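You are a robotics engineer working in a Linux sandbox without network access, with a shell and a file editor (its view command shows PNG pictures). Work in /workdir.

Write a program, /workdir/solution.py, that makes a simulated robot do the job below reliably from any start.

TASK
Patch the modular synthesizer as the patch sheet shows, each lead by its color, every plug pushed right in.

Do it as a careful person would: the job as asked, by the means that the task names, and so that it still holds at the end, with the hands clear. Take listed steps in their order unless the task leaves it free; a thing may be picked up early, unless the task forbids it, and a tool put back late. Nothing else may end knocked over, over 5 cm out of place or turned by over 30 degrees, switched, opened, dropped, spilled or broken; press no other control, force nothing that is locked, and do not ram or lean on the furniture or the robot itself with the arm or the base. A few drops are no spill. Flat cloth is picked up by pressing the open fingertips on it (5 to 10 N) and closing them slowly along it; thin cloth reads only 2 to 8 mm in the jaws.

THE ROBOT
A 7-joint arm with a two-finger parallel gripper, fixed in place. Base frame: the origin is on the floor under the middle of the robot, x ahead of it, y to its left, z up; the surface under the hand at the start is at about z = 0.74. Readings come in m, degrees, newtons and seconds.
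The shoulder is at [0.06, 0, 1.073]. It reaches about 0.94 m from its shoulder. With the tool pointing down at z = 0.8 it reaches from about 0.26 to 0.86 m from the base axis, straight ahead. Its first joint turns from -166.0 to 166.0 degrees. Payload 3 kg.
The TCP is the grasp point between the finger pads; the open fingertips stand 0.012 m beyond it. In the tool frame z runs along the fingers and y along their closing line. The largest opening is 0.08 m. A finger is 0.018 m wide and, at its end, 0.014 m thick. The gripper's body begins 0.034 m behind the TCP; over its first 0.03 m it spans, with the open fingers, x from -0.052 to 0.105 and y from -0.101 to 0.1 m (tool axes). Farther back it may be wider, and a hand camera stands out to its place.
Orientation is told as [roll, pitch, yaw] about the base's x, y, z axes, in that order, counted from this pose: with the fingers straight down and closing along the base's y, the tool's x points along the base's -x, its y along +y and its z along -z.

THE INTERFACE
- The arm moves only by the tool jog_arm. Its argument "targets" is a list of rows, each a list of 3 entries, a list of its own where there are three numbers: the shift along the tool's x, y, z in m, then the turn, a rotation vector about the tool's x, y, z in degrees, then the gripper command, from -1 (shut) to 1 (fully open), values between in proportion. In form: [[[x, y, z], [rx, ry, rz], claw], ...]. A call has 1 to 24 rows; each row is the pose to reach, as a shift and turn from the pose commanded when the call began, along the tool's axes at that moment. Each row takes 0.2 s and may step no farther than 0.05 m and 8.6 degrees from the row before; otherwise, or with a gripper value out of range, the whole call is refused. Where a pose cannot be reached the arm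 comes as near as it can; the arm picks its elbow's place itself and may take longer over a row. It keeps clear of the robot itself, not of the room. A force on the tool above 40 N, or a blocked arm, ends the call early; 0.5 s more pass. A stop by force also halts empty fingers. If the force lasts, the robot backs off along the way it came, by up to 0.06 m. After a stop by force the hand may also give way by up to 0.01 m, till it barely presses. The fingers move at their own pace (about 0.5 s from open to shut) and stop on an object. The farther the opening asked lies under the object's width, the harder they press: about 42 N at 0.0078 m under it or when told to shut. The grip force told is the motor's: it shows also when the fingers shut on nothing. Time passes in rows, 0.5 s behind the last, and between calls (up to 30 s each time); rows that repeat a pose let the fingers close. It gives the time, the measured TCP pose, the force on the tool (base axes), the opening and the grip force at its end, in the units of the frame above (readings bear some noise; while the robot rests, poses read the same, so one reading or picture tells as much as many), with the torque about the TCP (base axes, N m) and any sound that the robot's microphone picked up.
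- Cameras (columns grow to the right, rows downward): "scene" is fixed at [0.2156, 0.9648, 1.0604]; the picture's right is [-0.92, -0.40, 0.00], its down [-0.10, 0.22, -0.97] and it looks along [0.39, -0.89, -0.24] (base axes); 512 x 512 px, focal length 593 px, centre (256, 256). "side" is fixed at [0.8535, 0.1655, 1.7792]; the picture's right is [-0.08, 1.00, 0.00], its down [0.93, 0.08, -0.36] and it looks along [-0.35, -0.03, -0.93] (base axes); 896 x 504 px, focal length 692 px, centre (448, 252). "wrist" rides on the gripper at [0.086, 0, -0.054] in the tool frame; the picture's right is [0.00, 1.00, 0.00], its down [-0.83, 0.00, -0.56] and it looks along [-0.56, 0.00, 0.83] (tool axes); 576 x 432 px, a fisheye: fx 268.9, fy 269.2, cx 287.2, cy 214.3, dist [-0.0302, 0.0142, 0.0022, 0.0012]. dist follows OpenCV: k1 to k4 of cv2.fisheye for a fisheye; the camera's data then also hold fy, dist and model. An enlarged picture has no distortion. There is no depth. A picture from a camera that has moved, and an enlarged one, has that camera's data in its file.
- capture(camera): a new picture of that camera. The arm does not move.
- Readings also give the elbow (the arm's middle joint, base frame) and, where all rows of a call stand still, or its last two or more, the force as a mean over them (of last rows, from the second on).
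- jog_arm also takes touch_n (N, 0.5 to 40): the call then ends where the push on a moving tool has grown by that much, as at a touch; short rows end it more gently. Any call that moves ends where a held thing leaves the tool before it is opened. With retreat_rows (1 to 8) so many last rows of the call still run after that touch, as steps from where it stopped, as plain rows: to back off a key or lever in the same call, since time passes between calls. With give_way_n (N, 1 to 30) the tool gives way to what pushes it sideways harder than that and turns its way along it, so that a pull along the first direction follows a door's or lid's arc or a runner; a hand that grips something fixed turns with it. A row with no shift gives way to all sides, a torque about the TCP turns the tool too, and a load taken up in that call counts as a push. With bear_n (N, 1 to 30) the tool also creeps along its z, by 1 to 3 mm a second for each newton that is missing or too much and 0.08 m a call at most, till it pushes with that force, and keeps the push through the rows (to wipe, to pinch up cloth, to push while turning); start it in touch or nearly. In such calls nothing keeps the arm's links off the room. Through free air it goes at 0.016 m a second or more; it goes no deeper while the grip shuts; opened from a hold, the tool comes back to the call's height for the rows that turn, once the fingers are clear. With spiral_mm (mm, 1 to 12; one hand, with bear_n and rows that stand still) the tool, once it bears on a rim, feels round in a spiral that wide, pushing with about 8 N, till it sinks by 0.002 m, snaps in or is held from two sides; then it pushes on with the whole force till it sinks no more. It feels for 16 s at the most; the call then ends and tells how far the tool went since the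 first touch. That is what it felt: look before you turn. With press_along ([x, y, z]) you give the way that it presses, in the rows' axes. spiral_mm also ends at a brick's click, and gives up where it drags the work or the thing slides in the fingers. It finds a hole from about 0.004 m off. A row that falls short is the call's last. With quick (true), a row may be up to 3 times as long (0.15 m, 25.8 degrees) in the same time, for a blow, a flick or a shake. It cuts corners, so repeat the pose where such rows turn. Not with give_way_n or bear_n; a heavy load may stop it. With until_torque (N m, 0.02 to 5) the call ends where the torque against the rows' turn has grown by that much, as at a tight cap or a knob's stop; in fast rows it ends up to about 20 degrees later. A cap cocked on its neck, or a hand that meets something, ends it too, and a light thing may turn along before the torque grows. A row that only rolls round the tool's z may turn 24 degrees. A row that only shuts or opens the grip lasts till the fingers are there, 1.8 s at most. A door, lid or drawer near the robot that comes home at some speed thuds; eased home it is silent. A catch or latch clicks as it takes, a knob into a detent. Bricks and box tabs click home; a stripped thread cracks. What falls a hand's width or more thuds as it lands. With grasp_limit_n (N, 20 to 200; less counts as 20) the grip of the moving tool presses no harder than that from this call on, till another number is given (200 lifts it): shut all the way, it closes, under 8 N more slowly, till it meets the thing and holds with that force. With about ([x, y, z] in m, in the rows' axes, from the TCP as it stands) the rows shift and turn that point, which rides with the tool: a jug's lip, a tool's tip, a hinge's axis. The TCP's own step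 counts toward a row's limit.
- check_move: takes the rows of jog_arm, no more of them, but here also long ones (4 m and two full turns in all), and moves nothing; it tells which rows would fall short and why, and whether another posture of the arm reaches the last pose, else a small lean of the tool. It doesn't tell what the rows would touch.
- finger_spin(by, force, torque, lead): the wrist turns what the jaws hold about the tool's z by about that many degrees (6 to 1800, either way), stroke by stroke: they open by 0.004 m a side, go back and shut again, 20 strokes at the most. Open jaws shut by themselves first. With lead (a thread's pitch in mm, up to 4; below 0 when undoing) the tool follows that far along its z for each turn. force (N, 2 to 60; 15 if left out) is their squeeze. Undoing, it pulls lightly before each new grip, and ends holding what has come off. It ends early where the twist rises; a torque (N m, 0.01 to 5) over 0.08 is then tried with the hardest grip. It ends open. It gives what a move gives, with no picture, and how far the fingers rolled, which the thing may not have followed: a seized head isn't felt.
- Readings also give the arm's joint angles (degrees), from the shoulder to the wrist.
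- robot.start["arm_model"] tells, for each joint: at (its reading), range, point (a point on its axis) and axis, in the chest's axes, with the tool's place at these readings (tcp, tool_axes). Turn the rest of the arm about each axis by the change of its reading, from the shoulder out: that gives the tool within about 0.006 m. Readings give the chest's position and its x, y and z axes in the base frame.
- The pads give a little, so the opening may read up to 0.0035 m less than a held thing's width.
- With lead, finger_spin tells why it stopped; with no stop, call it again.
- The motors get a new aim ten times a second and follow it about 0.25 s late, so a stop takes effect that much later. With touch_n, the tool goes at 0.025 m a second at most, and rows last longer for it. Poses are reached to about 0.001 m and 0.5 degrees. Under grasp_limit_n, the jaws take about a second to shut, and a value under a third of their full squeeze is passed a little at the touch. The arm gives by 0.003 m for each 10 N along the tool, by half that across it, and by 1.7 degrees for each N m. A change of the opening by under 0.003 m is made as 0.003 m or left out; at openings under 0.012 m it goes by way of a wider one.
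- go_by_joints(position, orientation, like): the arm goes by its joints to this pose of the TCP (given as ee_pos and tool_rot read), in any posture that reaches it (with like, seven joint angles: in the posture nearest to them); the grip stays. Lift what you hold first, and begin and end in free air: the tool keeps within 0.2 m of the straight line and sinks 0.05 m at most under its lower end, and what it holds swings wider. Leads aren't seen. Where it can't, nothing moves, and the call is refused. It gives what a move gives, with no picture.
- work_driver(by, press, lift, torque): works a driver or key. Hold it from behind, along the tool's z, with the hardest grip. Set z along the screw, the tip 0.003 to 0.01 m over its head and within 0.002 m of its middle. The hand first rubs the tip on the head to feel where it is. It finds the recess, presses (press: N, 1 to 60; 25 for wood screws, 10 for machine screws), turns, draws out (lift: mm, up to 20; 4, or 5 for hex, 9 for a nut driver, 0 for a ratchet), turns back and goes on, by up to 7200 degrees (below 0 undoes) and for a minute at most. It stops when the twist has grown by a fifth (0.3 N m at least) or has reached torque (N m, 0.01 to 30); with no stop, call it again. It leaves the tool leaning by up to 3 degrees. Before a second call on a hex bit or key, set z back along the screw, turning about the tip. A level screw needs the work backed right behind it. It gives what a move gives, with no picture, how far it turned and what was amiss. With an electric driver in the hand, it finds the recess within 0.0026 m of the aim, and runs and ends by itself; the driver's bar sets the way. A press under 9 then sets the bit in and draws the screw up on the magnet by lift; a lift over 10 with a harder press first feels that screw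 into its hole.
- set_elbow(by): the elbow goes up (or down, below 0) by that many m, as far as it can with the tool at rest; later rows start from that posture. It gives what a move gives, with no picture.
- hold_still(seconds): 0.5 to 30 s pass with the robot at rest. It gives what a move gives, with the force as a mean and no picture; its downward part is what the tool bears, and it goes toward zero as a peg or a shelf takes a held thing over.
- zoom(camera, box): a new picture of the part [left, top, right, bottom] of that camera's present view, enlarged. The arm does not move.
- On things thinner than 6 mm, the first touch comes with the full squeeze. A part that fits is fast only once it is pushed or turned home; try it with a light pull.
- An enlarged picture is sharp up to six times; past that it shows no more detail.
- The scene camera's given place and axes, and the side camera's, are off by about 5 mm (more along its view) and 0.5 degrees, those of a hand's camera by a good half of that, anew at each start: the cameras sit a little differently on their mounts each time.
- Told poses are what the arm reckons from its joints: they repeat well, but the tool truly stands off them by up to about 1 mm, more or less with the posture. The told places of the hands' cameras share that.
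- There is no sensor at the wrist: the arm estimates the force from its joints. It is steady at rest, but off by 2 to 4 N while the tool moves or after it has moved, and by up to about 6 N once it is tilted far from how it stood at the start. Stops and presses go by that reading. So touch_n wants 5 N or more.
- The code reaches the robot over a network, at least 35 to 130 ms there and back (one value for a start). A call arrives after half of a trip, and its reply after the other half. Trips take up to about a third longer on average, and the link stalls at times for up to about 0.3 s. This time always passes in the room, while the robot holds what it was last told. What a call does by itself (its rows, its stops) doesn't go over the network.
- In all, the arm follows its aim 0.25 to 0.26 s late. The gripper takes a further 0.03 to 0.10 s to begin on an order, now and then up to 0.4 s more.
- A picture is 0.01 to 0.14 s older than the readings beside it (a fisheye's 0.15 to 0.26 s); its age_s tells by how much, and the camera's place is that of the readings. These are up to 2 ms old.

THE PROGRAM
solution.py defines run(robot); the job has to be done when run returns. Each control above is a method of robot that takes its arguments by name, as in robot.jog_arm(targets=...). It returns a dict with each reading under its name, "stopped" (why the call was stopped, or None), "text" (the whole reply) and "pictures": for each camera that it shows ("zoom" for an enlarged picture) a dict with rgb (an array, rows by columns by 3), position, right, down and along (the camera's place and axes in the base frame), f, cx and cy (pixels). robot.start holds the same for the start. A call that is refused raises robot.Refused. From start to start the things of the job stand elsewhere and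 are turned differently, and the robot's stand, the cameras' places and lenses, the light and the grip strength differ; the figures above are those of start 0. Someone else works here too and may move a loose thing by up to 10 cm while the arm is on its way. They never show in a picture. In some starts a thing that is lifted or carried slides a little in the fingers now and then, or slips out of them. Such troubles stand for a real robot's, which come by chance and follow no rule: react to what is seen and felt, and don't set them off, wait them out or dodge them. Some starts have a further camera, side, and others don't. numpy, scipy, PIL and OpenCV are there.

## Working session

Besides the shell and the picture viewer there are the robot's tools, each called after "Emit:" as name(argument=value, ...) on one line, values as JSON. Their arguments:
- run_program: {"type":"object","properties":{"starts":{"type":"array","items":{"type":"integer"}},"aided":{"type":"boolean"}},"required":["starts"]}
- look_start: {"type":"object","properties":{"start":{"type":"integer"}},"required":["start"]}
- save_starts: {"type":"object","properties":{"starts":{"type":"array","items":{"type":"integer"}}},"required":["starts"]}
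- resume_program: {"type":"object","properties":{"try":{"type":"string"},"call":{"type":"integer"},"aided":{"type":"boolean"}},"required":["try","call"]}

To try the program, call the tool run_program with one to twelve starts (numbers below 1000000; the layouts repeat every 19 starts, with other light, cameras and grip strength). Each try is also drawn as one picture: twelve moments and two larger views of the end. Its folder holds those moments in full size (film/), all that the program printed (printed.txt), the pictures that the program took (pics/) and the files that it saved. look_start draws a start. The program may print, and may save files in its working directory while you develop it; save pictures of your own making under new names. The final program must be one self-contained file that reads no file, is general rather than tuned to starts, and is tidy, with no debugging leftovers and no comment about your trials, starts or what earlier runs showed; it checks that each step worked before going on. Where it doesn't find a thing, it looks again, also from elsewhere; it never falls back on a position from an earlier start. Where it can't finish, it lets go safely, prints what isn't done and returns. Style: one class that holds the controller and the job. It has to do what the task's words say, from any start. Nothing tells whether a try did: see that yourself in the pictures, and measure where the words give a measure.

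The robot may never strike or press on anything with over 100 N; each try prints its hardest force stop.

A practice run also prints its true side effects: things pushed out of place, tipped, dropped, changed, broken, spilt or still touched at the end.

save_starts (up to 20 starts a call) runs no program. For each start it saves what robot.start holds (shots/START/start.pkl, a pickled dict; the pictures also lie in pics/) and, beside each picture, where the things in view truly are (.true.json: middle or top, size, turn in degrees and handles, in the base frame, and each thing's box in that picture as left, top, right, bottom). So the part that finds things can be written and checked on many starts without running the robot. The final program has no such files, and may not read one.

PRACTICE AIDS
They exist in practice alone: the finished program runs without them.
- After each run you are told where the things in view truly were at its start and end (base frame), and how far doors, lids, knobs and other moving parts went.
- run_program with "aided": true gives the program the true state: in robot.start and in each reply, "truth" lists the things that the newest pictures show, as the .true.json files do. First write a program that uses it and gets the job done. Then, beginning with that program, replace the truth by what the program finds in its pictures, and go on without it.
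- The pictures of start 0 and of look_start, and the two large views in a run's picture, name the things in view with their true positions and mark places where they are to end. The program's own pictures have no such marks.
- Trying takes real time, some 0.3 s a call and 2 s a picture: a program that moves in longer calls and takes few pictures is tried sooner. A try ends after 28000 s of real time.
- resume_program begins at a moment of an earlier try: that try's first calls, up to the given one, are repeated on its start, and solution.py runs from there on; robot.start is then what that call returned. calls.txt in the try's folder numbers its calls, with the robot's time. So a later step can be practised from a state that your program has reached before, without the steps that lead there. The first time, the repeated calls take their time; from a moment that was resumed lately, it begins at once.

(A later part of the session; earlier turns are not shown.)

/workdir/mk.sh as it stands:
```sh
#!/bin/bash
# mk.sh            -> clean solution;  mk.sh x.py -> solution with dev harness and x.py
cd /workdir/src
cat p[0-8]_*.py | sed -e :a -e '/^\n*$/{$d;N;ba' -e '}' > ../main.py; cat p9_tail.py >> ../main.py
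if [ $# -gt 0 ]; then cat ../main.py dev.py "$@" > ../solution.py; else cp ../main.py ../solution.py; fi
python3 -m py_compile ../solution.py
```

```bash
cd /workdir; cp -r src src_bak11; ./mk.sh; awk 'length>120' solution.py; wc -l solution.py; for d in runs/052_start*; do echo $d $(grep -c TROUBLE $d/log.txt) $(tail -1 $d/log.txt); cat $d/printed.txt; done; cat src/p1_arm.py src/p2_cam.py
```

```text
1739 solution.py
runs/052_start108 0 END 1354.5 cpu 50.277560048
All leads are patched.
runs/052_start110 0 END 1091.5 cpu 39.576917445
All leads are patched.
runs/052_start111 0 END 1510.2 cpu 92.246580004
All leads are patched.
runs/052_start112 0 END 1501.1 cpu 89.434099149
All leads are patched.
runs/052_start113 0 END 1036.4 cpu 41.306949107
All leads are patched.
runs/052_start125 0 END 1178.6 cpu 50.786937167
All leads are patched.
runs/052_start127 0 END 1359.8 cpu 62.838735856
All leads are patched.
runs/052_start146 0 END 1261.2 cpu 46.940803957
All leads are patched.
    # ------------------------------------------------------------------ arm postures

    def forward(self, joints):
        """Tool position and axes, and each joint's point and axis, for rows of joint angles."""
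        turn = np.tile(np.eye(3), (len(joints), 1, 1))
        shift = np.zeros((len(joints), 3))
        points, axes = [], []
        for point, axis, angle in zip(self.joint_points, self.joint_axes, (joints - self.joint_zero).T):
            points.append(turn @ point + shift)
            axes.append(turn @ axis)
            skew = np.cross(np.eye(3), axis)
            angle = angle[:, None, None]
            turn = turn @ (np.eye(3) + np.sin(angle) * skew + (1 - np.cos(angle)) * (skew @ skew))
            shift = points[-1] - turn @ point
        return turn @ self.tool_zero[0] + shift, turn @ self.tool_zero[1], np.stack(points, 1), np.stack(axes, 1)

    def tool_pose(self, joints):
        position, axes, _, _ = self.forward(joints[None])
        return position[0], axes[0]

    def screws(self, joints):
        """For each joint, the turn and the shift that it gives the tool per radian."""
        _, _, points, axes = self.forward(joints[None])
        return np.c_[axes[0], np.cross(points[0], axes[0])]

    @staticmethod
    def corrected(position, axes, screw):
        """A pose after a small turn and shift."""
        turn = Rotation.from_rotvec(screw[:3]).as_matrix()
        return turn @ position + screw[3:], turn @ axes

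    def joint_room(self, joints):
        return np.minimum(joints - self.joint_range[:, 0], self.joint_range[:, 1] - joints)

    def inverse(self, joints, pose, rounds):
        """Postures near the given ones that reach a pose, and how far each is from its limits."""
        for _ in range(rounds):
            position, axes, points, lines = self.forward(joints)
            spin = Rotation.from_matrix(pose[1] @ axes.transpose(0, 2, 1)).as_rotvec()
            error = np.c_[pose[0] - position, 0.3 * spin]
            if np.abs(error).max() < 1e-4:
                break
            jacobian = np.concatenate([np.cross(lines, position[:, None] - points), 0.3 * lines], 2)
            weighted = jacobian * np.clip(self.joint_room(joints) / 0.6, 0.05, 1)[..., None]
            gram = jacobian.transpose(0, 2, 1) @ weighted + 5e-5 * np.eye(6)
            step = (weighted @ np.linalg.solve(gram, error[..., None]))[..., 0]
            step /= np.maximum(1, np.abs(step).max(1, keepdims=True) / 0.5)
            joints = np.clip(joints + step, *self.joint_range.T)
        reached = np.linalg.norm(error, axis=1) < 0.002
        return joints, np.where(reached, np.minimum(self.joint_room(joints).min(1), self.arm_room(joints)), -1)

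    def arm_room(self, joints):
        """How well the arm keeps off its own mast and column and off the table; 0 is too near."""
        position, _, points, _ = self.forward(joints)
        shoulder, elbow, wrist, flange = (points[:, k] for k in (0, 3, 4, 6))
        links = np.stack([(shoulder + elbow) / 2, elbow, 0.7 * elbow + 0.3 * wrist, 0.3 * elbow + 0.7 * wrist], 1)
        hand = np.stack([wrist, flange, position], 1)
        mast = np.linalg.norm(np.concatenate([links, hand], 1)[..., :2] - self.MAST, axis=2).min(1)
        column = np.linalg.norm(hand[..., :2] - shoulder[:, None, :2], axis=2).min(1)
        return 6 * np.min([mast - 0.12, column - 0.15, elbow[:, 2] - 0.97, wrist[:, 2] - self.TABLE_Z - 0.11], 0)

    @staticmethod
    def fold_room(joints):
        """How much more the elbow may fold in a move by joints; that depends on how the forearm is turned."""
        return 2.915 - 0.14 * np.exp(-((joints[..., 4] + 1.83) / 1.2) ** 2) - joints[..., 3]

    def eased(self, pose, joints):
        """A pose and its posture or, if that is too folded for a move by joints, ones a little farther out."""
        for _ in range(6):
            farther = (pose[0] + 0.01 * self.unit(pose[0] * (1, 1, 0)) + 0.005 * self.UP, pose[1])
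            if self.fold_room(joints) > 0 or self.hand_clearance(*farther) < 0.015:
                break
            pose, joints = farther, self.inverse(joints[None], farther, 8)[0][0]
        return pose, joints

    def plan(self, poses, from_here=False):
        """Joint angles for a run of poses, and their least room; None where the arm cannot do it."""
        joints = self.joints[None] if from_here else np.r_[[self.joints], self.seeds]
        course, room, last = [], np.inf, self.pose if from_here else None
        for pose in poses:
            for part in self.between(last, pose, 0.06, 0.3) if last else [pose]:
                joints, free = self.inverse(joints, part, 8 if last else 30)
                room = np.minimum(room, free)
                keep = room > 0.03
                for barred in self.barred:
                    keep &= np.abs(joints - barred).max(1) > 0.3
                if not keep.any():
                    return None, 0.0
                joints, room, course = joints[keep], room[keep], [rows[keep] for rows in course]
            course.append(joints)
            last = pose
        twist = np.maximum(np.abs(course)[..., 2].max(0) - 1.2, 0)
        change = np.linalg.norm(course[0] - self.joints, axis=1)
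        folded = np.maximum(-self.fold_room(np.array(course)).min(0), 0)
        best = np.argmax(np.minimum(room, 0.35) - 0.04 * change - 0.4 * twist - folded)
        return [rows[best] for rows in course], room[best]

    # ------------------------------------------------------------------ moving

    @property
    def joints(self):
        return np.radians(self.state["joint angles"])

    @property
    def pose(self):
        turn = Rotation.from_euler("xyz", self.state["tool_rot"], degrees=True).as_matrix()
        return self.corrected(self.state["ee_pos"], turn @ self.TOOL_DOWN, self.errors[6:] @ self.screws(self.joints))

    def follow(self, poses, **options):
        """Moves through poses that lie near one another; tells whether the move ran to its end."""
        position, axes = self.pose
        claw = float(np.clip(self.opening / 0.04 - 1, -1, 1))
        rows = [[((p - position) @ axes).tolist(), Rotation.from_matrix(axes.T @ r).as_rotvec(True).tolist(), claw]
                for p, r in poses]
        self.state = self.robot.jog_arm(targets=rows, **options)
        self.snaps += "snap" in self.state["text"]
        return not self.state["stopped"]

    def jog(self, position=None, axes=None, step=0.03, rest=0, **options):
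        """Moves in a straight line; tells whether the move ran to its end."""
        here = self.pose
        goal = (here[0] if position is None else position, here[1] if axes is None else axes)
        poses = self.between(here, goal, step, 0.13) + [goal] * rest
        if not self.follow(poses[:24], **options):
            return False
        return len(poses) <= 24 or self.jog(*goal, step=step, rest=min(rest, 2), **options)

    def set_opening(self, opening):
        self.opening = opening
        self.jog(rest=2)

    def swing(self, pose, joints):
        """One move by joints."""
        position, axes = self.corrected(*pose, -self.errors[6:] @ self.screws(joints))
        angles = Rotation.from_matrix(axes @ self.TOOL_DOWN).as_euler("xyz", degrees=True)
        self.state = self.robot.go_by_joints(position=position.tolist(), orientation=angles.tolist(),
                                             like=np.degrees(joints).tolist())
        if self.state["stopped"] or np.linalg.norm(self.pose[0] - pose[0]) > 0.01:
            raise self.Trouble(f"a move fell short: {self.state['stopped']}")

    def way_is_clear(self, postures, loops):
        """Whether moves by joints through these postures keep off the things and the robot."""
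        way = np.concatenate([np.linspace(a, b, 2 + int(15 * np.abs(b - a).max()))
                              for a, b in zip(postures, postures[1:])])
        position, axes, points, _ = self.forward(way)
        from_ends = np.linalg.norm(position[:, None, :2] - position[[0, -1], :2], axis=2)

        def keeps(room, enough, growth):
            """Less than enough room will do only near an end of the way that has as little."""
            at_ends = np.minimum(0.7 * room[[0, -1]], room[[0, -1]] - 0.01)
            return np.all(room > np.minimum((at_ends + growth * from_ends).min(1), enough))

        return bool(keeps(self.arm_room(way) + 0.1, 0, 0) and keeps(self.fold_room(way) + 0.02, 0, 0)
                    and keeps(position[:, 2] - self.TABLE_Z, 0.1, 0.3)
                    and points[:, 4:, 2].max() < 1.42 and self.clearance(points[:, 4:]).min() > 0.06
                    and keeps(self.hand_clearance(position, axes, loops), 0.05, 0.3))

    def raised(self, joints, height):
        """The posture that has the tool above its place, at that height over the table if it can."""
        position, axes = self.tool_pose(joints)
        if position[2] > self.TABLE_Z + height - 0.01:
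            return joints
        return self.inverse(joints[None], (np.r_[position[:2], self.TABLE_Z + height], axes), 15)[0][0]

    def ways_to(self, joints, plain):
        """Runs of postures from the present one to another: plain ones if wanted, then random detours."""
        bearing = np.arctan2(*(self.pose[0] + self.tool_pose(joints)[0])[1::-1])
        home = np.array([bearing, -0.1, 0, 2.3, 0, 0.95, (self.joints[6] + joints[6]) / 2])
        limits = (self.joint_range + (0.15, -0.15)).T
        detours = [[np.clip(home + self.random.normal(0, spread, 7), *limits)] for spread in np.linspace(0, 0.7, 30)]
        for via, parts, height in itertools.product([[]] * plain + detours, (1, 3), (0.0, 0.18, 0.26, 0.34)):
            corners = [self.joints, *via, joints]
            stops = [stop for pair in zip(corners, corners[1:]) for stop in np.linspace(*pair, parts + 1)[:-1]]
            yield [self.joints, *(self.raised(stop, height) for stop in stops + [joints]), joints]

    def travel(self, pose, joints):
        """Takes the empty hand to a pose and posture, over the things that are in the way."""
        if self.fold_room(self.joints) < 0:
            self.unfold()
        near, posture = self.eased(pose, joints)
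        for plain in (True, False, False):
            stops = next((way for loops in (self.ARCH, self.LOOP) for way in self.ways_to(posture, plain)
                          if self.way_is_clear(way, loops)), None)
            if stops:
                with contextlib.suppress(self.robot.Refused):
                    for first, last in zip(stops, stops[1:]):
                        parts = int(np.ceil(np.abs(last - first).max() / 1.3 - 0.01))
                        for part in np.linspace(first, last, parts + 1)[1:]:
                            self.swing(near if np.allclose(part, posture) else self.tool_pose(part), part)
                    return self.arrive(pose)
            if not self.unfold() and not stops:
                break
        self.barred.append(joints)
        raise self.Trouble("there was no clear way for the arm")

    def arrive(self, pose):
        """Goes the rest of the way to a pose in a straight line."""
        if np.linalg.norm(self.pose[0] - pose[0]) > 0.005:
            if not self.jog(*pose) or np.linalg.norm(self.pose[0] - pose[0]) > 0.01:
                raise self.Trouble("the arm could not follow the way")

    def unfold(self):
        """Takes the hand up and away from the robot if the arm is cramped; tells whether it did."""
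        position, axes = self.pose
        goal = position + 0.06 * (self.UP + self.unit(position * (1, 1, 0)))
        cramped = self.joint_room(self.joints)[3] < 0.25 or self.arm_room(self.joints[None])[0] < 0.03
        return bool(cramped and self.hand_clearance(goal, axes) > 0.01 and self.jog(goal))

    def glide(self, pose, joints):
        """One short move to a pose or near it, by joints or, where that is refused, in a straight line."""
        try:
            self.swing(*self.eased(pose, joints))
        except self.robot.Refused:
            self.arrive(pose)

    def carry(self, poses, course, most=None):
        """Takes the held plug through planned poses; if the pull may grow by so much at most, it goes slowly."""
        unloaded = np.array(self.state["wrist_force"])
        for pose, joints in zip(poses, course):
            self.trail.append((self.pose, self.joints))
            if most:
                self.jog(*pose, touch_n=most + 5)
                pull = np.linalg.norm(self.state["wrist_force"] - unloaded)
                if "force" in (self.state["stopped"] or "") or pull > most:
                    raise self.Snag("the lead did not come along")
            if np.linalg.norm(self.pose[0] - pose[0]) > 0.005 or np.abs(self.joints - joints).max() > 0.1:
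                self.glide(pose, joints)
            if self.state["opening"] < 0.001:
                raise self.Trouble("the lead slipped out of the fingers")
            if np.linalg.norm(self.state["wrist_force"]) > 18:
                raise self.Snag("the lead caught on something")
        if poses:
            self.arrive(poses[-1])

    # ------------------------------------------------------------------ pictures

    def camera_frame(self, picture, errors=None):
        """The wrist camera's place and axes for a picture, corrected for the errors of its mount and the joints."""
        errors = self.errors if errors is None else errors
        axes = np.array([picture["right"], picture["down"], picture["along"]]).T
        place, axes = picture["position"] + axes @ errors[:3], axes @ Rotation.from_rotvec(errors[3:6]).as_matrix()
        return self.corrected(place, axes, errors[6:] @ picture["screws"])

    def project(self, picture, points, errors=None):
        place, axes = self.camera_frame(picture, errors)
        x, y, z = np.moveaxis((points - place) @ axes, -1, 0)
        if picture.get("model") == "fisheye":
            radius = np.maximum(np.hypot(x, y), 1e-9)
            angle = np.minimum(np.arctan2(radius, z), 1.6)
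            scale = angle * np.polyval([*picture["dist"][::-1], 1], angle ** 2) / radius
        else:
            scale = 1 / np.maximum(z, 1e-3)
        return np.stack([picture["cx"] + picture["f"] * x * scale,
                         picture["cy"] + picture.get("fy", picture["f"]) * y * scale], -1)

    def in_view(self, picture, points, border=0):
        """Which points lie inside a picture and short of the gripper's body."""
        place, axes = self.camera_frame(picture)
        ray = self.unit((points - place) @ axes)
        pixels = self.project(picture, points)
        size = np.array(picture["rgb"].shape[1::-1])
        return (((pixels >= border) & (pixels < size - 1 - border)).all(-1)
                & (ray[..., 2] > 0.5) & (ray[..., 1] < 0.55 * ray[..., 2]))

    def rectify(self, picture, points):
        """The colours that a picture shows at a grid of points."""
        pixels = self.project(picture, points).astype(np.float32)
        return cv2.remap(picture["rgb"], pixels[..., 0], pixels[..., 1], cv2.INTER_LINEAR,
                         borderMode=cv2.BORDER_REPLICATE)

    @staticmethod
    def brightness(rgb):
        return cv2.cvtColor(rgb, cv2.COLOR_RGB2GRAY).astype(np.float32)

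    def tint(self, rgb, colour, least=0.22, slack=0.22):
        """How strongly each pixel has a lead's colour, and which pixels clearly have it; glare shifts a hue."""
        balanced = cv2.GaussianBlur((rgb / self.white).astype(np.float32), (0, 0), 0.8)
        red, green, blue = np.moveaxis(balanced, -1, 0)
        chroma = (red - (green + blue) / 2 + 0.866j * (green - blue)) * np.exp(-1j * np.radians(self.HUES[colour]))
        slack = np.where(rgb.max(-1) > 245, 0.37, slack)
        clear = (np.abs(np.angle(chroma)) < slack) & (chroma.real > least * balanced.max(-1) + 4)
        return chroma.real.astype(np.float32), clear

    def colour_mask(self, rgb, colour, blur=4, least=0.22):
        """The pixels of that colour, cut off where it has faded to half, without the glow round them."""
        strength, clear = self.tint(rgb, colour, least)
        clear &= strength > 0.22 * ndimage.maximum_filter(strength * clear, 30 * blur + 1)
        nearby = ndimage.maximum_filter(strength * clear, 2 * blur + 1)
        mask = ndimage.binary_dilation(clear) & (strength > 0.5 * nearby)
        return mask | ndimage.binary_erosion(clear, iterations=blur)

    def settle(self):
        self.state = self.robot.hold_still(seconds=0.6)

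    def capture(self):
        return dict(self.robot.capture(camera="wrist")["pictures"]["wrist"], screws=self.screws(self.joints))

    def zoom(self, points):
        """An enlarged wrist picture of those points."""
        position, axes = self.pose
        told = self.robot.start
        start = Rotation.from_euler("xyz", told["tool_rot"], degrees=True).as_matrix() @ self.TOOL_DOWN
        pixels = self.project(self.lens, (points - position) @ axes @ start.T + told["ee_pos"])
        size = np.array(self.lens["rgb"].shape[1::-1])
        half = np.clip(np.ptp(pixels, axis=0).max() / 2, 48, 200)
        middle = np.clip((pixels.min(0) + pixels.max(0)) / 2, half, size - half)
        box = np.r_[middle - half, middle + half].round().astype(int)
        picture = self.robot.zoom(camera="wrist", box=box.tolist())["pictures"]["zoom"]
        return dict(picture, screws=self.screws(self.joints))

    def look_at(self, target, distance, heading, pitch):
        """Aims the wrist camera at a point, as nearly from that side as the arm can."""
        for turn, lean, farther in ((0, 0, 0), (0, -0.25, 0), (0, 0.25, 0), (0.4, 0, 0), (-0.4, 0, 0),
                                    (0, -0.25, 0.08), (0, 0.25, 0.08), (0, -0.5, 0.08), (0, 0.5, 0.08)):
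            axes = self.attitude(heading + turn, pitch + lean)
            camera = np.array([0.086, 0, -0.054]) + (distance + farther) * np.array([-0.56, 0, 0.83])
            pose = (target - axes @ camera, axes)
            course, room = self.plan([pose]) if self.hand_clearance(*pose, self.LOOP) > 0.04 else (None, 0)
            if room > 0.08:
                with contextlib.suppress(self.Trouble):
                    self.travel(*self.eased(pose, course[0]))
                    return self.settle()
        raise self.Trouble("no place to look from")
```

```bash
cd /workdir; cat src/p3_synth.py src/p6_insert.py src/p9_tail.py
```

```text
    # ------------------------------------------------------------------ the synthesizer

    def stripes(self, u, v):
        """The panel's pattern of light and dark modules, and where it holds."""
        light = ((np.abs(u) < 0.064) & (np.abs(v) < 0.19) & (np.round(v / self.MODULE_WIDTH) % 2 == 0)
                 & (np.hypot(u - 0.037, v % (self.MODULE_WIDTH / 2) - 0.019) > 0.011))
        return light.astype(np.float32), (np.abs(u) < 0.07) & (np.abs(v) < 0.204)

    def guess_case(self, picture):
        """The panel frame that best fits the pattern of modules in a wide picture."""
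        cell = 0.007
        x, y = np.meshgrid(np.arange(-0.6, 1.2, cell), np.arange(-1.1, 1.1, cell), indexing="ij")
        points = np.stack([x, y, np.full_like(x, self.TABLE_Z + self.CASE_HEIGHT)], -1)
        seen = self.in_view(picture, points)
        shade = np.log(self.brightness(self.rectify(picture, points)) + 8)
        shade = cv2.GaussianBlur(np.where(seen, shade - np.median(shade[seen]), 0).astype(np.float32), (0, 0), 0.7)
        dx, dy = np.mgrid[-31:32, -31:32] * cell
        bearing, radius = np.arctan2(y, x), np.hypot(x, y)
        best = (-1, None)
        for heading in np.radians(np.arange(-180, 180, 5)):
            c, s = np.cos(heading), np.sin(heading)
            light, inside = self.stripes(dx * c + dy * s, dy * c - dx * s)
            pattern = np.where(inside, light - light[inside].mean(), 0).astype(np.float32)
            window, count = inside.astype(np.float32), inside.sum()
            spread = cv2.filter2D(shade * shade, -1, window) - cv2.filter2D(shade, -1, window) ** 2 / count
            score = cv2.filter2D(shade, -1, pattern / np.linalg.norm(pattern)) / np.sqrt(spread + 0.05 * count)
            score *= (np.cos(bearing - heading) > 0.1) & (radius > 0.3) & (radius < 1.0)
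            at = np.unravel_index(score.argmax(), score.shape)
            if score[at] > best[0]:
                best = (score[at], np.r_[points[at], heading])
        return best

    def sight_jacks(self, picture, reach, among=None, least=0.72):
        """The free jacks that a picture shows near their expected places, with their (u, v) in it."""
        cell, half = 0.0003, 24
        radius = np.hypot(*np.mgrid[-half:half + 1, -half:half + 1]) * cell
        span = half + int(reach / cell)
        du, dv = np.mgrid[-span:span + 1, -span:span + 1] * cell
        found = {}
        for name in among or [name for name in self.JACKS if name not in self.seated]:
            u, v = self.JACKS[name]
            if not self.in_view(picture, self.from_panel(u, v), 20):
                continue
            ground = 135 if round(v / self.MODULE_WIDTH) % 2 == 0 else 30
            pattern = np.select([radius < 0.0024, radius < 0.0053], [25, 85], ground).astype(np.float32)
            patch = self.brightness(self.rectify(picture, self.from_panel(u + du, v + dv)))
            score = cv2.matchTemplate(patch, cv2.GaussianBlur(pattern, (0, 0), 1.5), cv2.TM_CCOEFF_NORMED)
            i, j = np.unravel_index(score.argmax(), score.shape)
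            if score[i, j] > least and 0 < min(i, j) and max(i, j) < len(score) - 1:
                peaks = [(a - c) / (2 * (a - 2 * b + c)) for a, b, c in (score[i - 1:i + 2, j], score[i, j - 1:j + 2])]
                found[name] = (u, v) + (np.array([i, j]) + peaks + half - span) * cell
        return found

    def fit_panel(self, views):
        """Fits the panel frame, and the robot's errors until they are known, to sighted jacks; tells how many agree."""
        views = [(picture, np.array([self.JACKS[name] for name in found]),
                  self.project(picture, self.from_panel(*np.transpose(list(found.values())))))
                 for picture, found in views if found]
        if sum(len(spots) for _, spots, _ in views) < 3:
            return 0
        first = np.r_[self.case, self.errors * self.calibrated]
        spread = np.array([0.05, 0.05, 0.0, 0.2] + [0.004] * 6 + [0.0007] * 7)
        free = 4 if self.calibrated else len(spread)

        def unpack(change):
            return np.split(first + np.r_[change, np.zeros(len(spread) - free)] * spread, [4])

        def misses(change):
            case, errors = unpack(change)
            gaps = []
            for picture, spots, pixels in views:
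                jacks = self.from_panel(*spots.T, case=case)
                size = np.linalg.norm(jacks - picture["position"], axis=1, keepdims=True) / picture["f"]
                gaps.append((self.project(picture, jacks, errors) - pixels) * size)
            return np.concatenate(gaps)

        change = np.zeros(free)
        for scale in (30, 10, 2):
            change = least_squares(lambda c: np.r_[misses(c).ravel() / 0.0003, c], change,
                                   loss="cauchy", f_scale=scale).x
        agree = int((np.linalg.norm(misses(change), axis=1) < 0.002).sum())
        if agree >= 3:
            self.case, self.errors = unpack(change)
        return agree

    def modules_agree(self, picture):
        """Whether the modules lie where they should; the jacks alone would also fit a shift by one of them."""
        u, v = np.mgrid[-0.06:0.061:0.003, -0.186:0.187:0.003]
        shade = np.log(self.brightness(self.rectify(picture, self.from_panel(u, v))) + 8)
        return np.corrcoef(shade.ravel(), self.stripes(u, v)[0].ravel())[0, 1] > 0.62

    def confirm_case(self, picture):
        """Refines the panel frame on the jacks in a picture; tells whether enough of them agree."""
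        before = self.case
        for reach in (0.016, 0.004):
            agree = self.fit_panel([(picture, self.sight_jacks(picture, reach))])
        free = [spot for name, spot in self.JACKS.items() if name not in self.seated]
        in_view = self.in_view(picture, self.from_panel(*np.transpose(free)), 20).sum()
        if agree < max(3, 0.4 * in_view) or not self.modules_agree(picture):
            self.case = before
            return False
        return True

    def find_case(self):
        """Finds the synthesizer, looking round the table until its jacks confirm it."""
        bearing = np.arctan2(*self.pose[0][1::-1])
        for turn in (None, 0.0, -0.6, 0.6, -1.2, 1.2):
            if turn is not None:
                self.case = None
                self.look_at(0.62 * self.level(bearing + turn) + self.TABLE_Z * self.UP, 0.55, bearing + turn, 0)
            picture = self.capture()
            score, guess = self.guess_case(picture)
            if score < 0.35:
                continue
            self.case = guess
            self.look_at(self.from_panel(0, 0), 0.33, guess[3], 0.1)
            picture = self.capture()
            self.case = self.guess_case(picture)[1]
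            if self.confirm_case(picture):
                return
        raise self.Trouble("the synthesizer was not found")

    def check_case(self):
        """Makes sure that the synthesizer stands where it did, or finds it again."""
        self.set_opening(0.08)
        self.look_at(self.from_panel(0, 0), 0.3, self.case[3], 0.15)
        picture = self.capture()
        errors = [np.linalg.norm(spot - self.JACKS[name]) for name, spot in self.sight_jacks(picture, 0.004).items()]
        stands = sum(error < 0.0015 for error in errors) >= max(2, 0.6 * len(errors)) and self.modules_agree(picture)
        if not stands and not self.confirm_case(picture):
            self.find_case()

    def calibrate(self):
        """Measures the robot's errors and the panel frame from several sides."""
        self.calibrated = False
        close, wide = [], []
        for v, distance, turn, pitch in ((0.0, 0.30, 0.0, 0.3), (0.08, 0.22, 0.7, 0.2),
                                         (-0.08, 0.22, -0.7, 0.2), (0.0, 0.3, 0.0, -0.25)):
            self.look_at(self.from_panel(-0.03, v), distance, self.case[3] + turn, pitch)
            wide.append(self.capture())
            close += [self.zoom(self.from_panel(-0.02, side + np.array([-0.1, 0.1]))) for side in (-0.09, 0.09)]
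        for reach in (0.013, 0.006):
            views = [(picture, self.sight_jacks(picture, reach)) for picture in close]
            agree = self.fit_panel(views)
        if agree < max(24, 0.85 * sum(len(found) for _, found in views)) or sum(bool(found) for _, found in views) < 7:
            raise self.Trouble("the camera could not be calibrated on the jacks")
        self.calibrated = True
        self.study_table(wide)

    def study_table(self, pictures):
        """Takes the white balance from the table top and finds its front edge."""
        cell = 0.002
        u, v = np.meshgrid(np.arange(-0.55, -0.085, cell), np.arange(-0.4, 0.4, cell), indexing="ij")
        points = self.from_panel(u, v, -self.CASE_HEIGHT)
        tops = [self.rectify(picture, points) for picture in pictures]
        self.white = np.median(np.array(tops)[:, (u > -0.15) & (np.abs(v) < 0.2)], axis=(0, 1))
        self.white /= self.white.mean()
        steps = []
        for picture, top in zip(pictures, tops):
            step = np.abs(ndimage.gaussian_filter(np.log(self.brightness(top) + 8), (1, 3), order=(1, 0)))
            steps.append(np.where(self.in_view(picture, points, 3), np.minimum(step, 0.02), np.nan))
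        steps = np.sort(steps, axis=0)
        step = np.where(np.isnan(steps[1]), 0, steps[0])    # only lines at table height agree between views
        slopes, offsets = np.arange(-0.7, 0.7, 0.01), np.arange(-0.45, -0.14, cell)
        rows = (offsets[:, None, None] + slopes[:, None] * v[0, ::4] - u[0, 0]) / cell
        columns = np.broadcast_to(np.arange(0, v.shape[1], 4), rows.shape)
        score = ndimage.map_coordinates(step, [rows, columns], order=1).mean(-1)
        i, j = np.unravel_index(score.argmax(), score.shape)
        normal = self.unit(np.array([-1, slopes[j], 0])) @ self.panel_axes()
        self.edge = (normal, normal @ self.from_panel(offsets[i], 0))

    def from_edge(self, points):
        """How far points lie inside the table's front edge."""
        return self.edge[1] - points @ self.edge[0]

    # ------------------------------------------------------------------ the patch sheet

    def sheet_frame(self, u, v, h, turn):
        back, left = self.level(self.case[3] + turn), self.level(self.case[3] + turn + np.pi / 2)
        up = back * np.sin(self.SHEET_LEAN) + self.UP * np.cos(self.SHEET_LEAN)
        return self.from_panel(u, v, h), np.array([up, left, np.cross(up, left)])

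    def sheet_view(self, picture, frame, grid):
        """The colours at a grid of panel places (u, v) in the diagram."""
        return self.rectify(picture, frame[0] + self.DIAGRAM_SCALE * np.stack(grid, -1) @ frame[1][:2])

    def find_sheet(self, picture):
        """The frame of the diagram: the one in which it shows the panel's two dark modules."""
        def pattern(u, v):
            dark = (np.abs(u) < 0.064) & (np.abs(np.abs(v) - self.MODULE_WIDTH) < self.MODULE_WIDTH / 2)
            dots = np.min([np.hypot(u - a, v - b) for a, b in self.JACKS.values()], axis=0) < 0.006
            return cv2.GaussianBlur(np.where(dots, 0.5, 1 - dark).astype(np.float32), (0, 0), 0.7)

        def match(place, grid, model):
            seen = self.brightness(self.sheet_view(picture, self.sheet_frame(*place), grid))
            return cv2.matchTemplate(seen, model, cv2.TM_CCOEFF_NORMED)

        cell, tries = 0.004, []
        model, wide = pattern(*np.mgrid[-19:20, -40:41] * cell), np.mgrid[-25:26, -105:106] * cell
        for u in np.arange(0.15, 0.45, 0.03):
            for turn in np.arange(-0.6, 0.61, 0.15):
                _, score, _, (j, i) = cv2.minMaxLoc(match((u, 0, self.DIAGRAM_HEIGHT, turn), wide, model))
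                origin, axes = self.sheet_frame(u, 0, self.DIAGRAM_HEIGHT, turn)
                middle = origin + self.DIAGRAM_SCALE * cell * np.array([i - 6, j - 65]) @ axes[:2]
                tries.append((score, *self.to_panel(middle), turn))
        grid = np.mgrid[-38:36, -92:93] * cell / 2
        model, simplex = pattern(*grid), np.r_[np.zeros((1, 4)), np.diag([0.01, 0.005, 0.005, 0.08])]
        fits = [minimize(lambda place: -float(match(place, grid, model)[0, 0]), first, method="Nelder-Mead",
                         options={"initial_simplex": first + simplex, "xatol": 3e-4})
                for _, *first in sorted(tries)[-3:]]
        best = min(fits, key=lambda fit: fit.fun)
        return self.sheet_frame(*best.x) if best.fun < -0.7 else None

    def read_diagram(self, picture, frame):
        """For each colour, the jacks that carry a dot of it."""
        du, dv = np.mgrid[-14:15, -14:15] * 0.001
        patch = {}
        for name, (u, v) in self.JACKS.items():
            seen = self.sheet_view(picture, frame, (u + du, v + dv))
            for colour in self.HUES:
                if ndimage.distance_transform_edt(self.tint(seen, colour, slack=0.37)[1])[7:-7, 7:-7].max() > 4.2:
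                    patch.setdefault(colour, []).append(name)
        return patch

    def read_sheet(self):
        """The patch as {colour: two jacks}, once two looks at the sheet agree on it."""
        readings = []
        for v, distance, pitch in ((0.03, 0.52, -0.45), (None, 0.42, -0.4), (-0.15, 0.55, -0.4),
                                   (0.2, 0.55, -0.4), (None, 0.5, -0.2), (None, 0.6, -0.3)):
            known = v is None and self.sheet is not None
            middle = self.sheet[0] if known else self.from_panel(0.26, v or 0, self.DIAGRAM_HEIGHT)
            try:
                self.look_at(middle - 0.04 * self.UP, distance, self.case[3], pitch)
            except self.Trouble:
                continue
            picture = self.zoom(middle + np.outer((-1, 1), self.panel_axes()[1]) * (0.24 if known else 0.36))
            frame = self.find_sheet(picture)
            if frame is None:
                continue
            self.sheet = frame
            patch = self.read_diagram(picture, frame)
            if patch and all(len(jacks) == 2 for jacks in patch.values()):
                if patch in readings:
                    return patch
                readings.append(patch)
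        raise self.Trouble("the patch sheet could not be read")

    # ------------------------------------------------------------------ pushing plugs in

    def first_way(self, grasp, lean, jack, side, out):
        """The way for a lead's first plug: it lifts the lead and lands the other plug before the case."""
        height = self.TABLE_Z + self.HANG
        v = np.clip(self.JACKS[jack][1] + 0.03 * side, -0.14, 0.14)
        over = np.r_[self.from_panel(-np.clip(self.from_edge(self.from_panel(0, v)) - 0.08, 0.125, out), v)[:2], height]
        droop = 0.09 * self.panel_axes()[0]     # the free plug hangs this far behind the held one
        points = np.array(self.route(np.r_[grasp[0][:2], height] + droop, over)) - droop
        axes = self.attitude(self.case[3], lean)
        return [self.above(grasp, 0.04), (points[0], grasp[1])] + [(point, axes) for point in points[1:]]

    def second_way(self, grasp, axes, jack, first):
        """The way for a lead's second plug: up and back, so that the loop comes to lie behind the jacks."""
        u, v = self.JACKS[jack]
        between = (v + self.JACKS[first][1]) / 2
        back = max(b for b in (0.0, 0.03, 0.06) if b == 0 or self.is_free(
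            [(self.from_panel(b, between, 0.11), axes)], 0.05))
        return [self.above(grasp, 0.04), self.above(grasp, 0.1), (self.from_panel(u, between, 0.18), axes),
                (self.from_panel(u + back, between, 0.13), axes)]

    def plan_insertion(self, plug, jack, first=None, side=0):
        """A grasp and a way that take a plug to a jack, or None; first is the jack with the other plug."""
        best = (0.06, None)
        for out, turn, lean in itertools.product((0.16,) if first else (0.16, 0.125), (0.0, 0.2, -0.2, 0.45, -0.45),
                                                 (0.66, 0.78, 0.56)):
            grasp = self.grasp_pose(plug, lean)
            tip = (plug[0] - self.PIN * plug[1] - grasp[0]) @ grasp[1]
            axes = self.attitude(self.case[3] + turn, lean - np.pi / 2)
            home = (self.from_panel(*self.JACKS[jack], -self.PIN) - axes @ tip, axes)
            if best[0] > 0.12 or not self.is_free([grasp, home]):
                continue
            way = self.second_way(grasp, axes, jack, first) if first else self.first_way(grasp, lean, jack, side, out)
            poses = self.in_steps(way + [self.above(home, self.PIN + 0.035)])
            course, room = self.plan([home, *poses[::-1], grasp, self.above(grasp, self.OVER)])
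            if room - 0.1 * abs(turn) > best[0] and self.is_free(poses):
                best = (room - 0.1 * abs(turn), (grasp, course[-1], poses, course[-3:0:-1]))
        return best[1]

    def sight_hole(self, jack):
        """Where a jack is as seen from just above it.

        Only errors across the line of sight show, and level errors are likelier than those in height.
        """
        hole = self.from_panel(*self.JACKS[jack])
        picture = self.zoom(hole + np.outer((-0.055, 0.055), self.panel_axes()[1]))
        seen = (self.sight_jacks(picture, 0.006) or self.sight_jacks(picture, 0.012)
                or self.sight_jacks(picture, 0.006, least=0.58))
        if not seen:
            return None
        error = np.r_[np.median([seen[name] - self.JACKS[name] for name in seen], axis=0), 0] @ self.panel_axes()
        spread = np.array([2.3, 2.3, 1])
        sight = self.unit((hole - picture["position"]) / spread)
        return hole + error - (error / spread @ sight) * sight * spread

    def sight_tip(self, colour, front, axis):
        """The held plug's tip in the tool frame; None if the plug has turned in the fingers."""
        position, axes = self.pose
        held = (position + axes @ front, axes @ axis)
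        picture = self.zoom(held[0] + np.outer((-0.022, 0.046), held[1]))
        turned, share = self.fit_plug([picture], colour, held, (0.003, 0.001, 0.001, 0.005, 0.15), axes[:, 1])
        if share > 0.4 and turned[1] @ held[1] < np.cos(0.3):
            return None
        seen, share = self.fit_plug([picture], colour, held, (0.003, 0.001, 0.0001, 0.005, 0.002), axes[:, 1])
        seen = seen if share > 0.3 else held
        return (seen[0] - self.PIN * seen[1] - position) @ axes

    def move_tip(self, tip, point, axes, **options):
        """Moves a point of the tool frame to a place; returns the height at which it ends."""
        self.jog(point - self.pose[1] @ tip, axes, **options)
        return (self.pose[0] + self.pose[1] @ tip)[2]

    def feel_for(self, hole, tip):
        """Feels for a hole with the pin's tip; tells whether the pin has sunk into it.

        The search leans to the back, since the weight of a lead turns its plug's tip toward the front.
        """
        axes, rim = self.pose[1], hole[2]
        for u, v in ((0, 0), (1.8, 0), (3.6, 0), (-1.8, 0), (5.4, 0), (0.9, -1.5), (0.9, 1.5), (-0.9, -1.5),
                     (-0.9, 1.5), (7.2, 0), (-3.6, 0), (9, 0), (2.7, -1.5), (2.7, 1.5), (4.5, -1.5), (4.5, 1.5)):
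            aim = hole + (v * axes[:, 1] - u * self.unit(axes[:, 0] * (1, 1, 0))) / 1000
            self.move_tip(tip, aim + 0.004 * self.UP, axes, step=0.015, rest=2)
            self.move_tip(tip, aim + 0.003 * self.UP, axes, rest=2)
            height = self.move_tip(tip, aim - 0.007 * self.UP, axes, step=0.001, rest=2, touch_n=7)
            if height < rim - 0.0025:
                return True
            rim = min(rim, height + 0.0007)
            self.jog(self.pose[0] + 0.006 * self.UP)
        return False

    def rock(self, unloaded):
        """Moves the pressing hand to each side in turn till a jammed pin slides on; tells whether it did."""
        (start, axes), snaps = self.pose, self.snaps
        front = self.unit(axes[:, 0] * (1, 1, 0))
        for way in (front, -front, axes[:, 1], -axes[:, 1]):
            for steps in range(1, 6):
                whole = self.jog(self.pose[0] + 0.0015 * way, rest=1)
                if not whole or self.snaps > snaps or self.pose[0][2] < start[2] - 0.0015:
                    return True
                if (unloaded - self.state["wrist_force"]) @ way > 9:
                    break
            self.jog(self.pose[0] - 0.0015 * steps * way, step=0.002, rest=1)
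        return False

    def push(self, floor):
        """Pushes down firmly, giving way to sideways loads; tells whether something held the hand above the floor."""
        unloaded, snaps = np.array(self.state["wrist_force"]), self.snaps
        for _ in range(12):
            firm = self.state["wrist_force"][2] > 27
            if self.pose[0][2] < floor or firm and (self.snaps > snaps or not self.rock(unloaded)):
                break
            force = np.array(self.state["wrist_force"])
            aside = 0.00015 * (force - unloaded) * (1, 1, 0)
            depth = min(0.0003 * (33 - force[2]), self.pose[0][2] - floor + 0.002)
            self.jog(self.pose[0] + aside - depth * self.UP, step=0.001, rest=2)
        held = self.pose[0][2] >= floor
        self.jog(self.pose[0] + 0.00022 * max(0, self.state["wrist_force"][2] - 3) * self.UP, rest=2)
        return held

    def plug_in(self, colour, jack, front, axis):
        """Puts the plug that is held over a jack into it; tells whether it has gone in."""
        self.settle()
        hole, tip, snaps = self.sight_hole(jack), self.sight_tip(colour, front, axis), self.snaps
        if hole is None or tip is None or not self.feel_for(hole, tip):
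            return False
        held = self.push((hole - self.pose[1] @ tip)[2] - self.PIN - 0.003)
        if self.snaps > snaps:
            self.firm.add(jack)
        return held or jack in self.firm or self.stands_in(colour, jack)[0] is not None

    def put_aside(self, colour, plug, grasp, jack):
        """Takes the held plug from over the panel, back along its way at first, to a free spot before the case."""
        self.jog(self.pose[0] + 0.05 * self.UP, step=0.005)
        v = self.JACKS[jack][1]
        second = colour in self.seated.values()
        near = self.from_panel(-0.15, v - (0 if second else 0.12 * np.sign(v)), -self.CASE_HEIGHT)
        others = [] if second else [self.from_panel(-0.14, v, -self.CASE_HEIGHT)]
        spots = self.ready(self.parking_spots(colour, near, *others, gap=0.07), self.LEANING * second)
        for _ in range(3):
            self.glide(*self.trail.pop())
            for spot in spots:
                end = self.release_pose(plug, grasp, spot)
                poses = self.in_steps([self.pose, self.above(end, 0.14), self.above(end, 0.04)])[1:]
                course, _ = self.plan([*poses, end], from_here=True)
                if course and self.is_free([*poses, end]):
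                    self.carry(poses, course)
                    self.last_seen[colour] = end[0]
                    return self.lay_down(end)
        return None

    def insert(self, colour, plug, jack, way):
        """Takes a lying plug and pushes it into a jack."""
        grasp, joints, poses, course = way
        rising = sum(np.allclose(pose[0][:2], grasp[0][:2]) for pose in poses)
        plug = self.take(colour, plug, grasp, joints)
        if self.state["opening"] > 0.0125:
            raise self.Trouble("the fingers got more than the plug")
        grasp = position, axes = self.pose
        front, axis = (plug[0] - position) @ axes * (1, 0, 1), self.unit(plug[1] @ axes * (1, 0, 1))
        self.jog(position + 0.04 * self.UP)
        self.carry(poses[1:rising], course[1:rising], most=6.5)
        self.carry(poses[rising:], course[rising:])
        if not self.plug_in(colour, jack, front, axis):
            self.put_aside(colour, plug, grasp, jack)
            raise self.Trouble("the plug did not find its jack")
        self.set_opening(self.GAP)
        self.seated[jack], self.trail = colour, []
        self.last_seen[colour] = self.from_panel(-0.15, self.JACKS[jack][1], -self.CASE_HEIGHT)
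        position, axes = self.pose
        self.jog(position - 0.04 * axes[:, 2], step=0.01)
        self.jog(position - 0.045 * axes[:, 2] + 0.08 * self.UP)
        if jack not in self.firm:
            self.make_sure(jack)

    def press_home(self, jack):
        """Shuts the fingertips on a standing plug's boot and presses on the shoulder of its barrel."""
        for turn, pitch in itertools.product((0, 0.4, -0.4), (-0.15, 0.15, -0.45)):
            axes = self.attitude(self.case[3] + turn, pitch)
            grasp = (self.from_panel(*self.JACKS[jack], 0.036) - 0.012 * axes[:, 2], axes)
            start = (grasp[0] + 0.07 * self.UP - 0.03 * self.level(self.case[3] + turn), axes)
            course, room = self.plan([start, grasp])
            if room > 0.1 and self.hand_clearance(*grasp) > 0.002:
                self.set_opening(self.GAP)
                self.travel(start, course[0])
                self.jog(*grasp, step=0.005, rest=2, touch_n=10)
                self.set_opening(0.0)
                if 0.002 < self.state["opening"] < 0.013 and self.push(grasp[0][2] - 0.011):
                    self.firm.add(jack)
                self.set_opening(self.GAP)
                self.jog(*start, step=0.015)
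                return

    def make_sure(self, jack):
        """Looks at the plug in a jack, and presses it home as long as it stands proud."""
        colour, allowed = self.seated[jack], 0.0013
        for turn in (0.3, -0.3, 0.0, 0.7, -0.7, 0.0):
            self.look_at(self.from_panel(*self.JACKS[jack], 0.015), 0.22, self.case[3] + turn, -0.4)
            proud, picture = self.stands_in(colour, jack)
            if proud is None:
                if jack in self.sight_jacks(picture, 0.003, among=[jack]):
                    self.firm.discard(jack)
                    break
            elif proud < allowed and jack in self.firm:
                self.sure.add(jack)
                return
            else:
                self.press_home(jack)
                allowed = min(allowed + 0.0005, 0.0022)
        if jack not in self.firm:
            del self.seated[jack]
        raise self.Trouble(f"its plug was not seen to be right in {jack}")



def run(robot):
    Patcher(robot).run()
```

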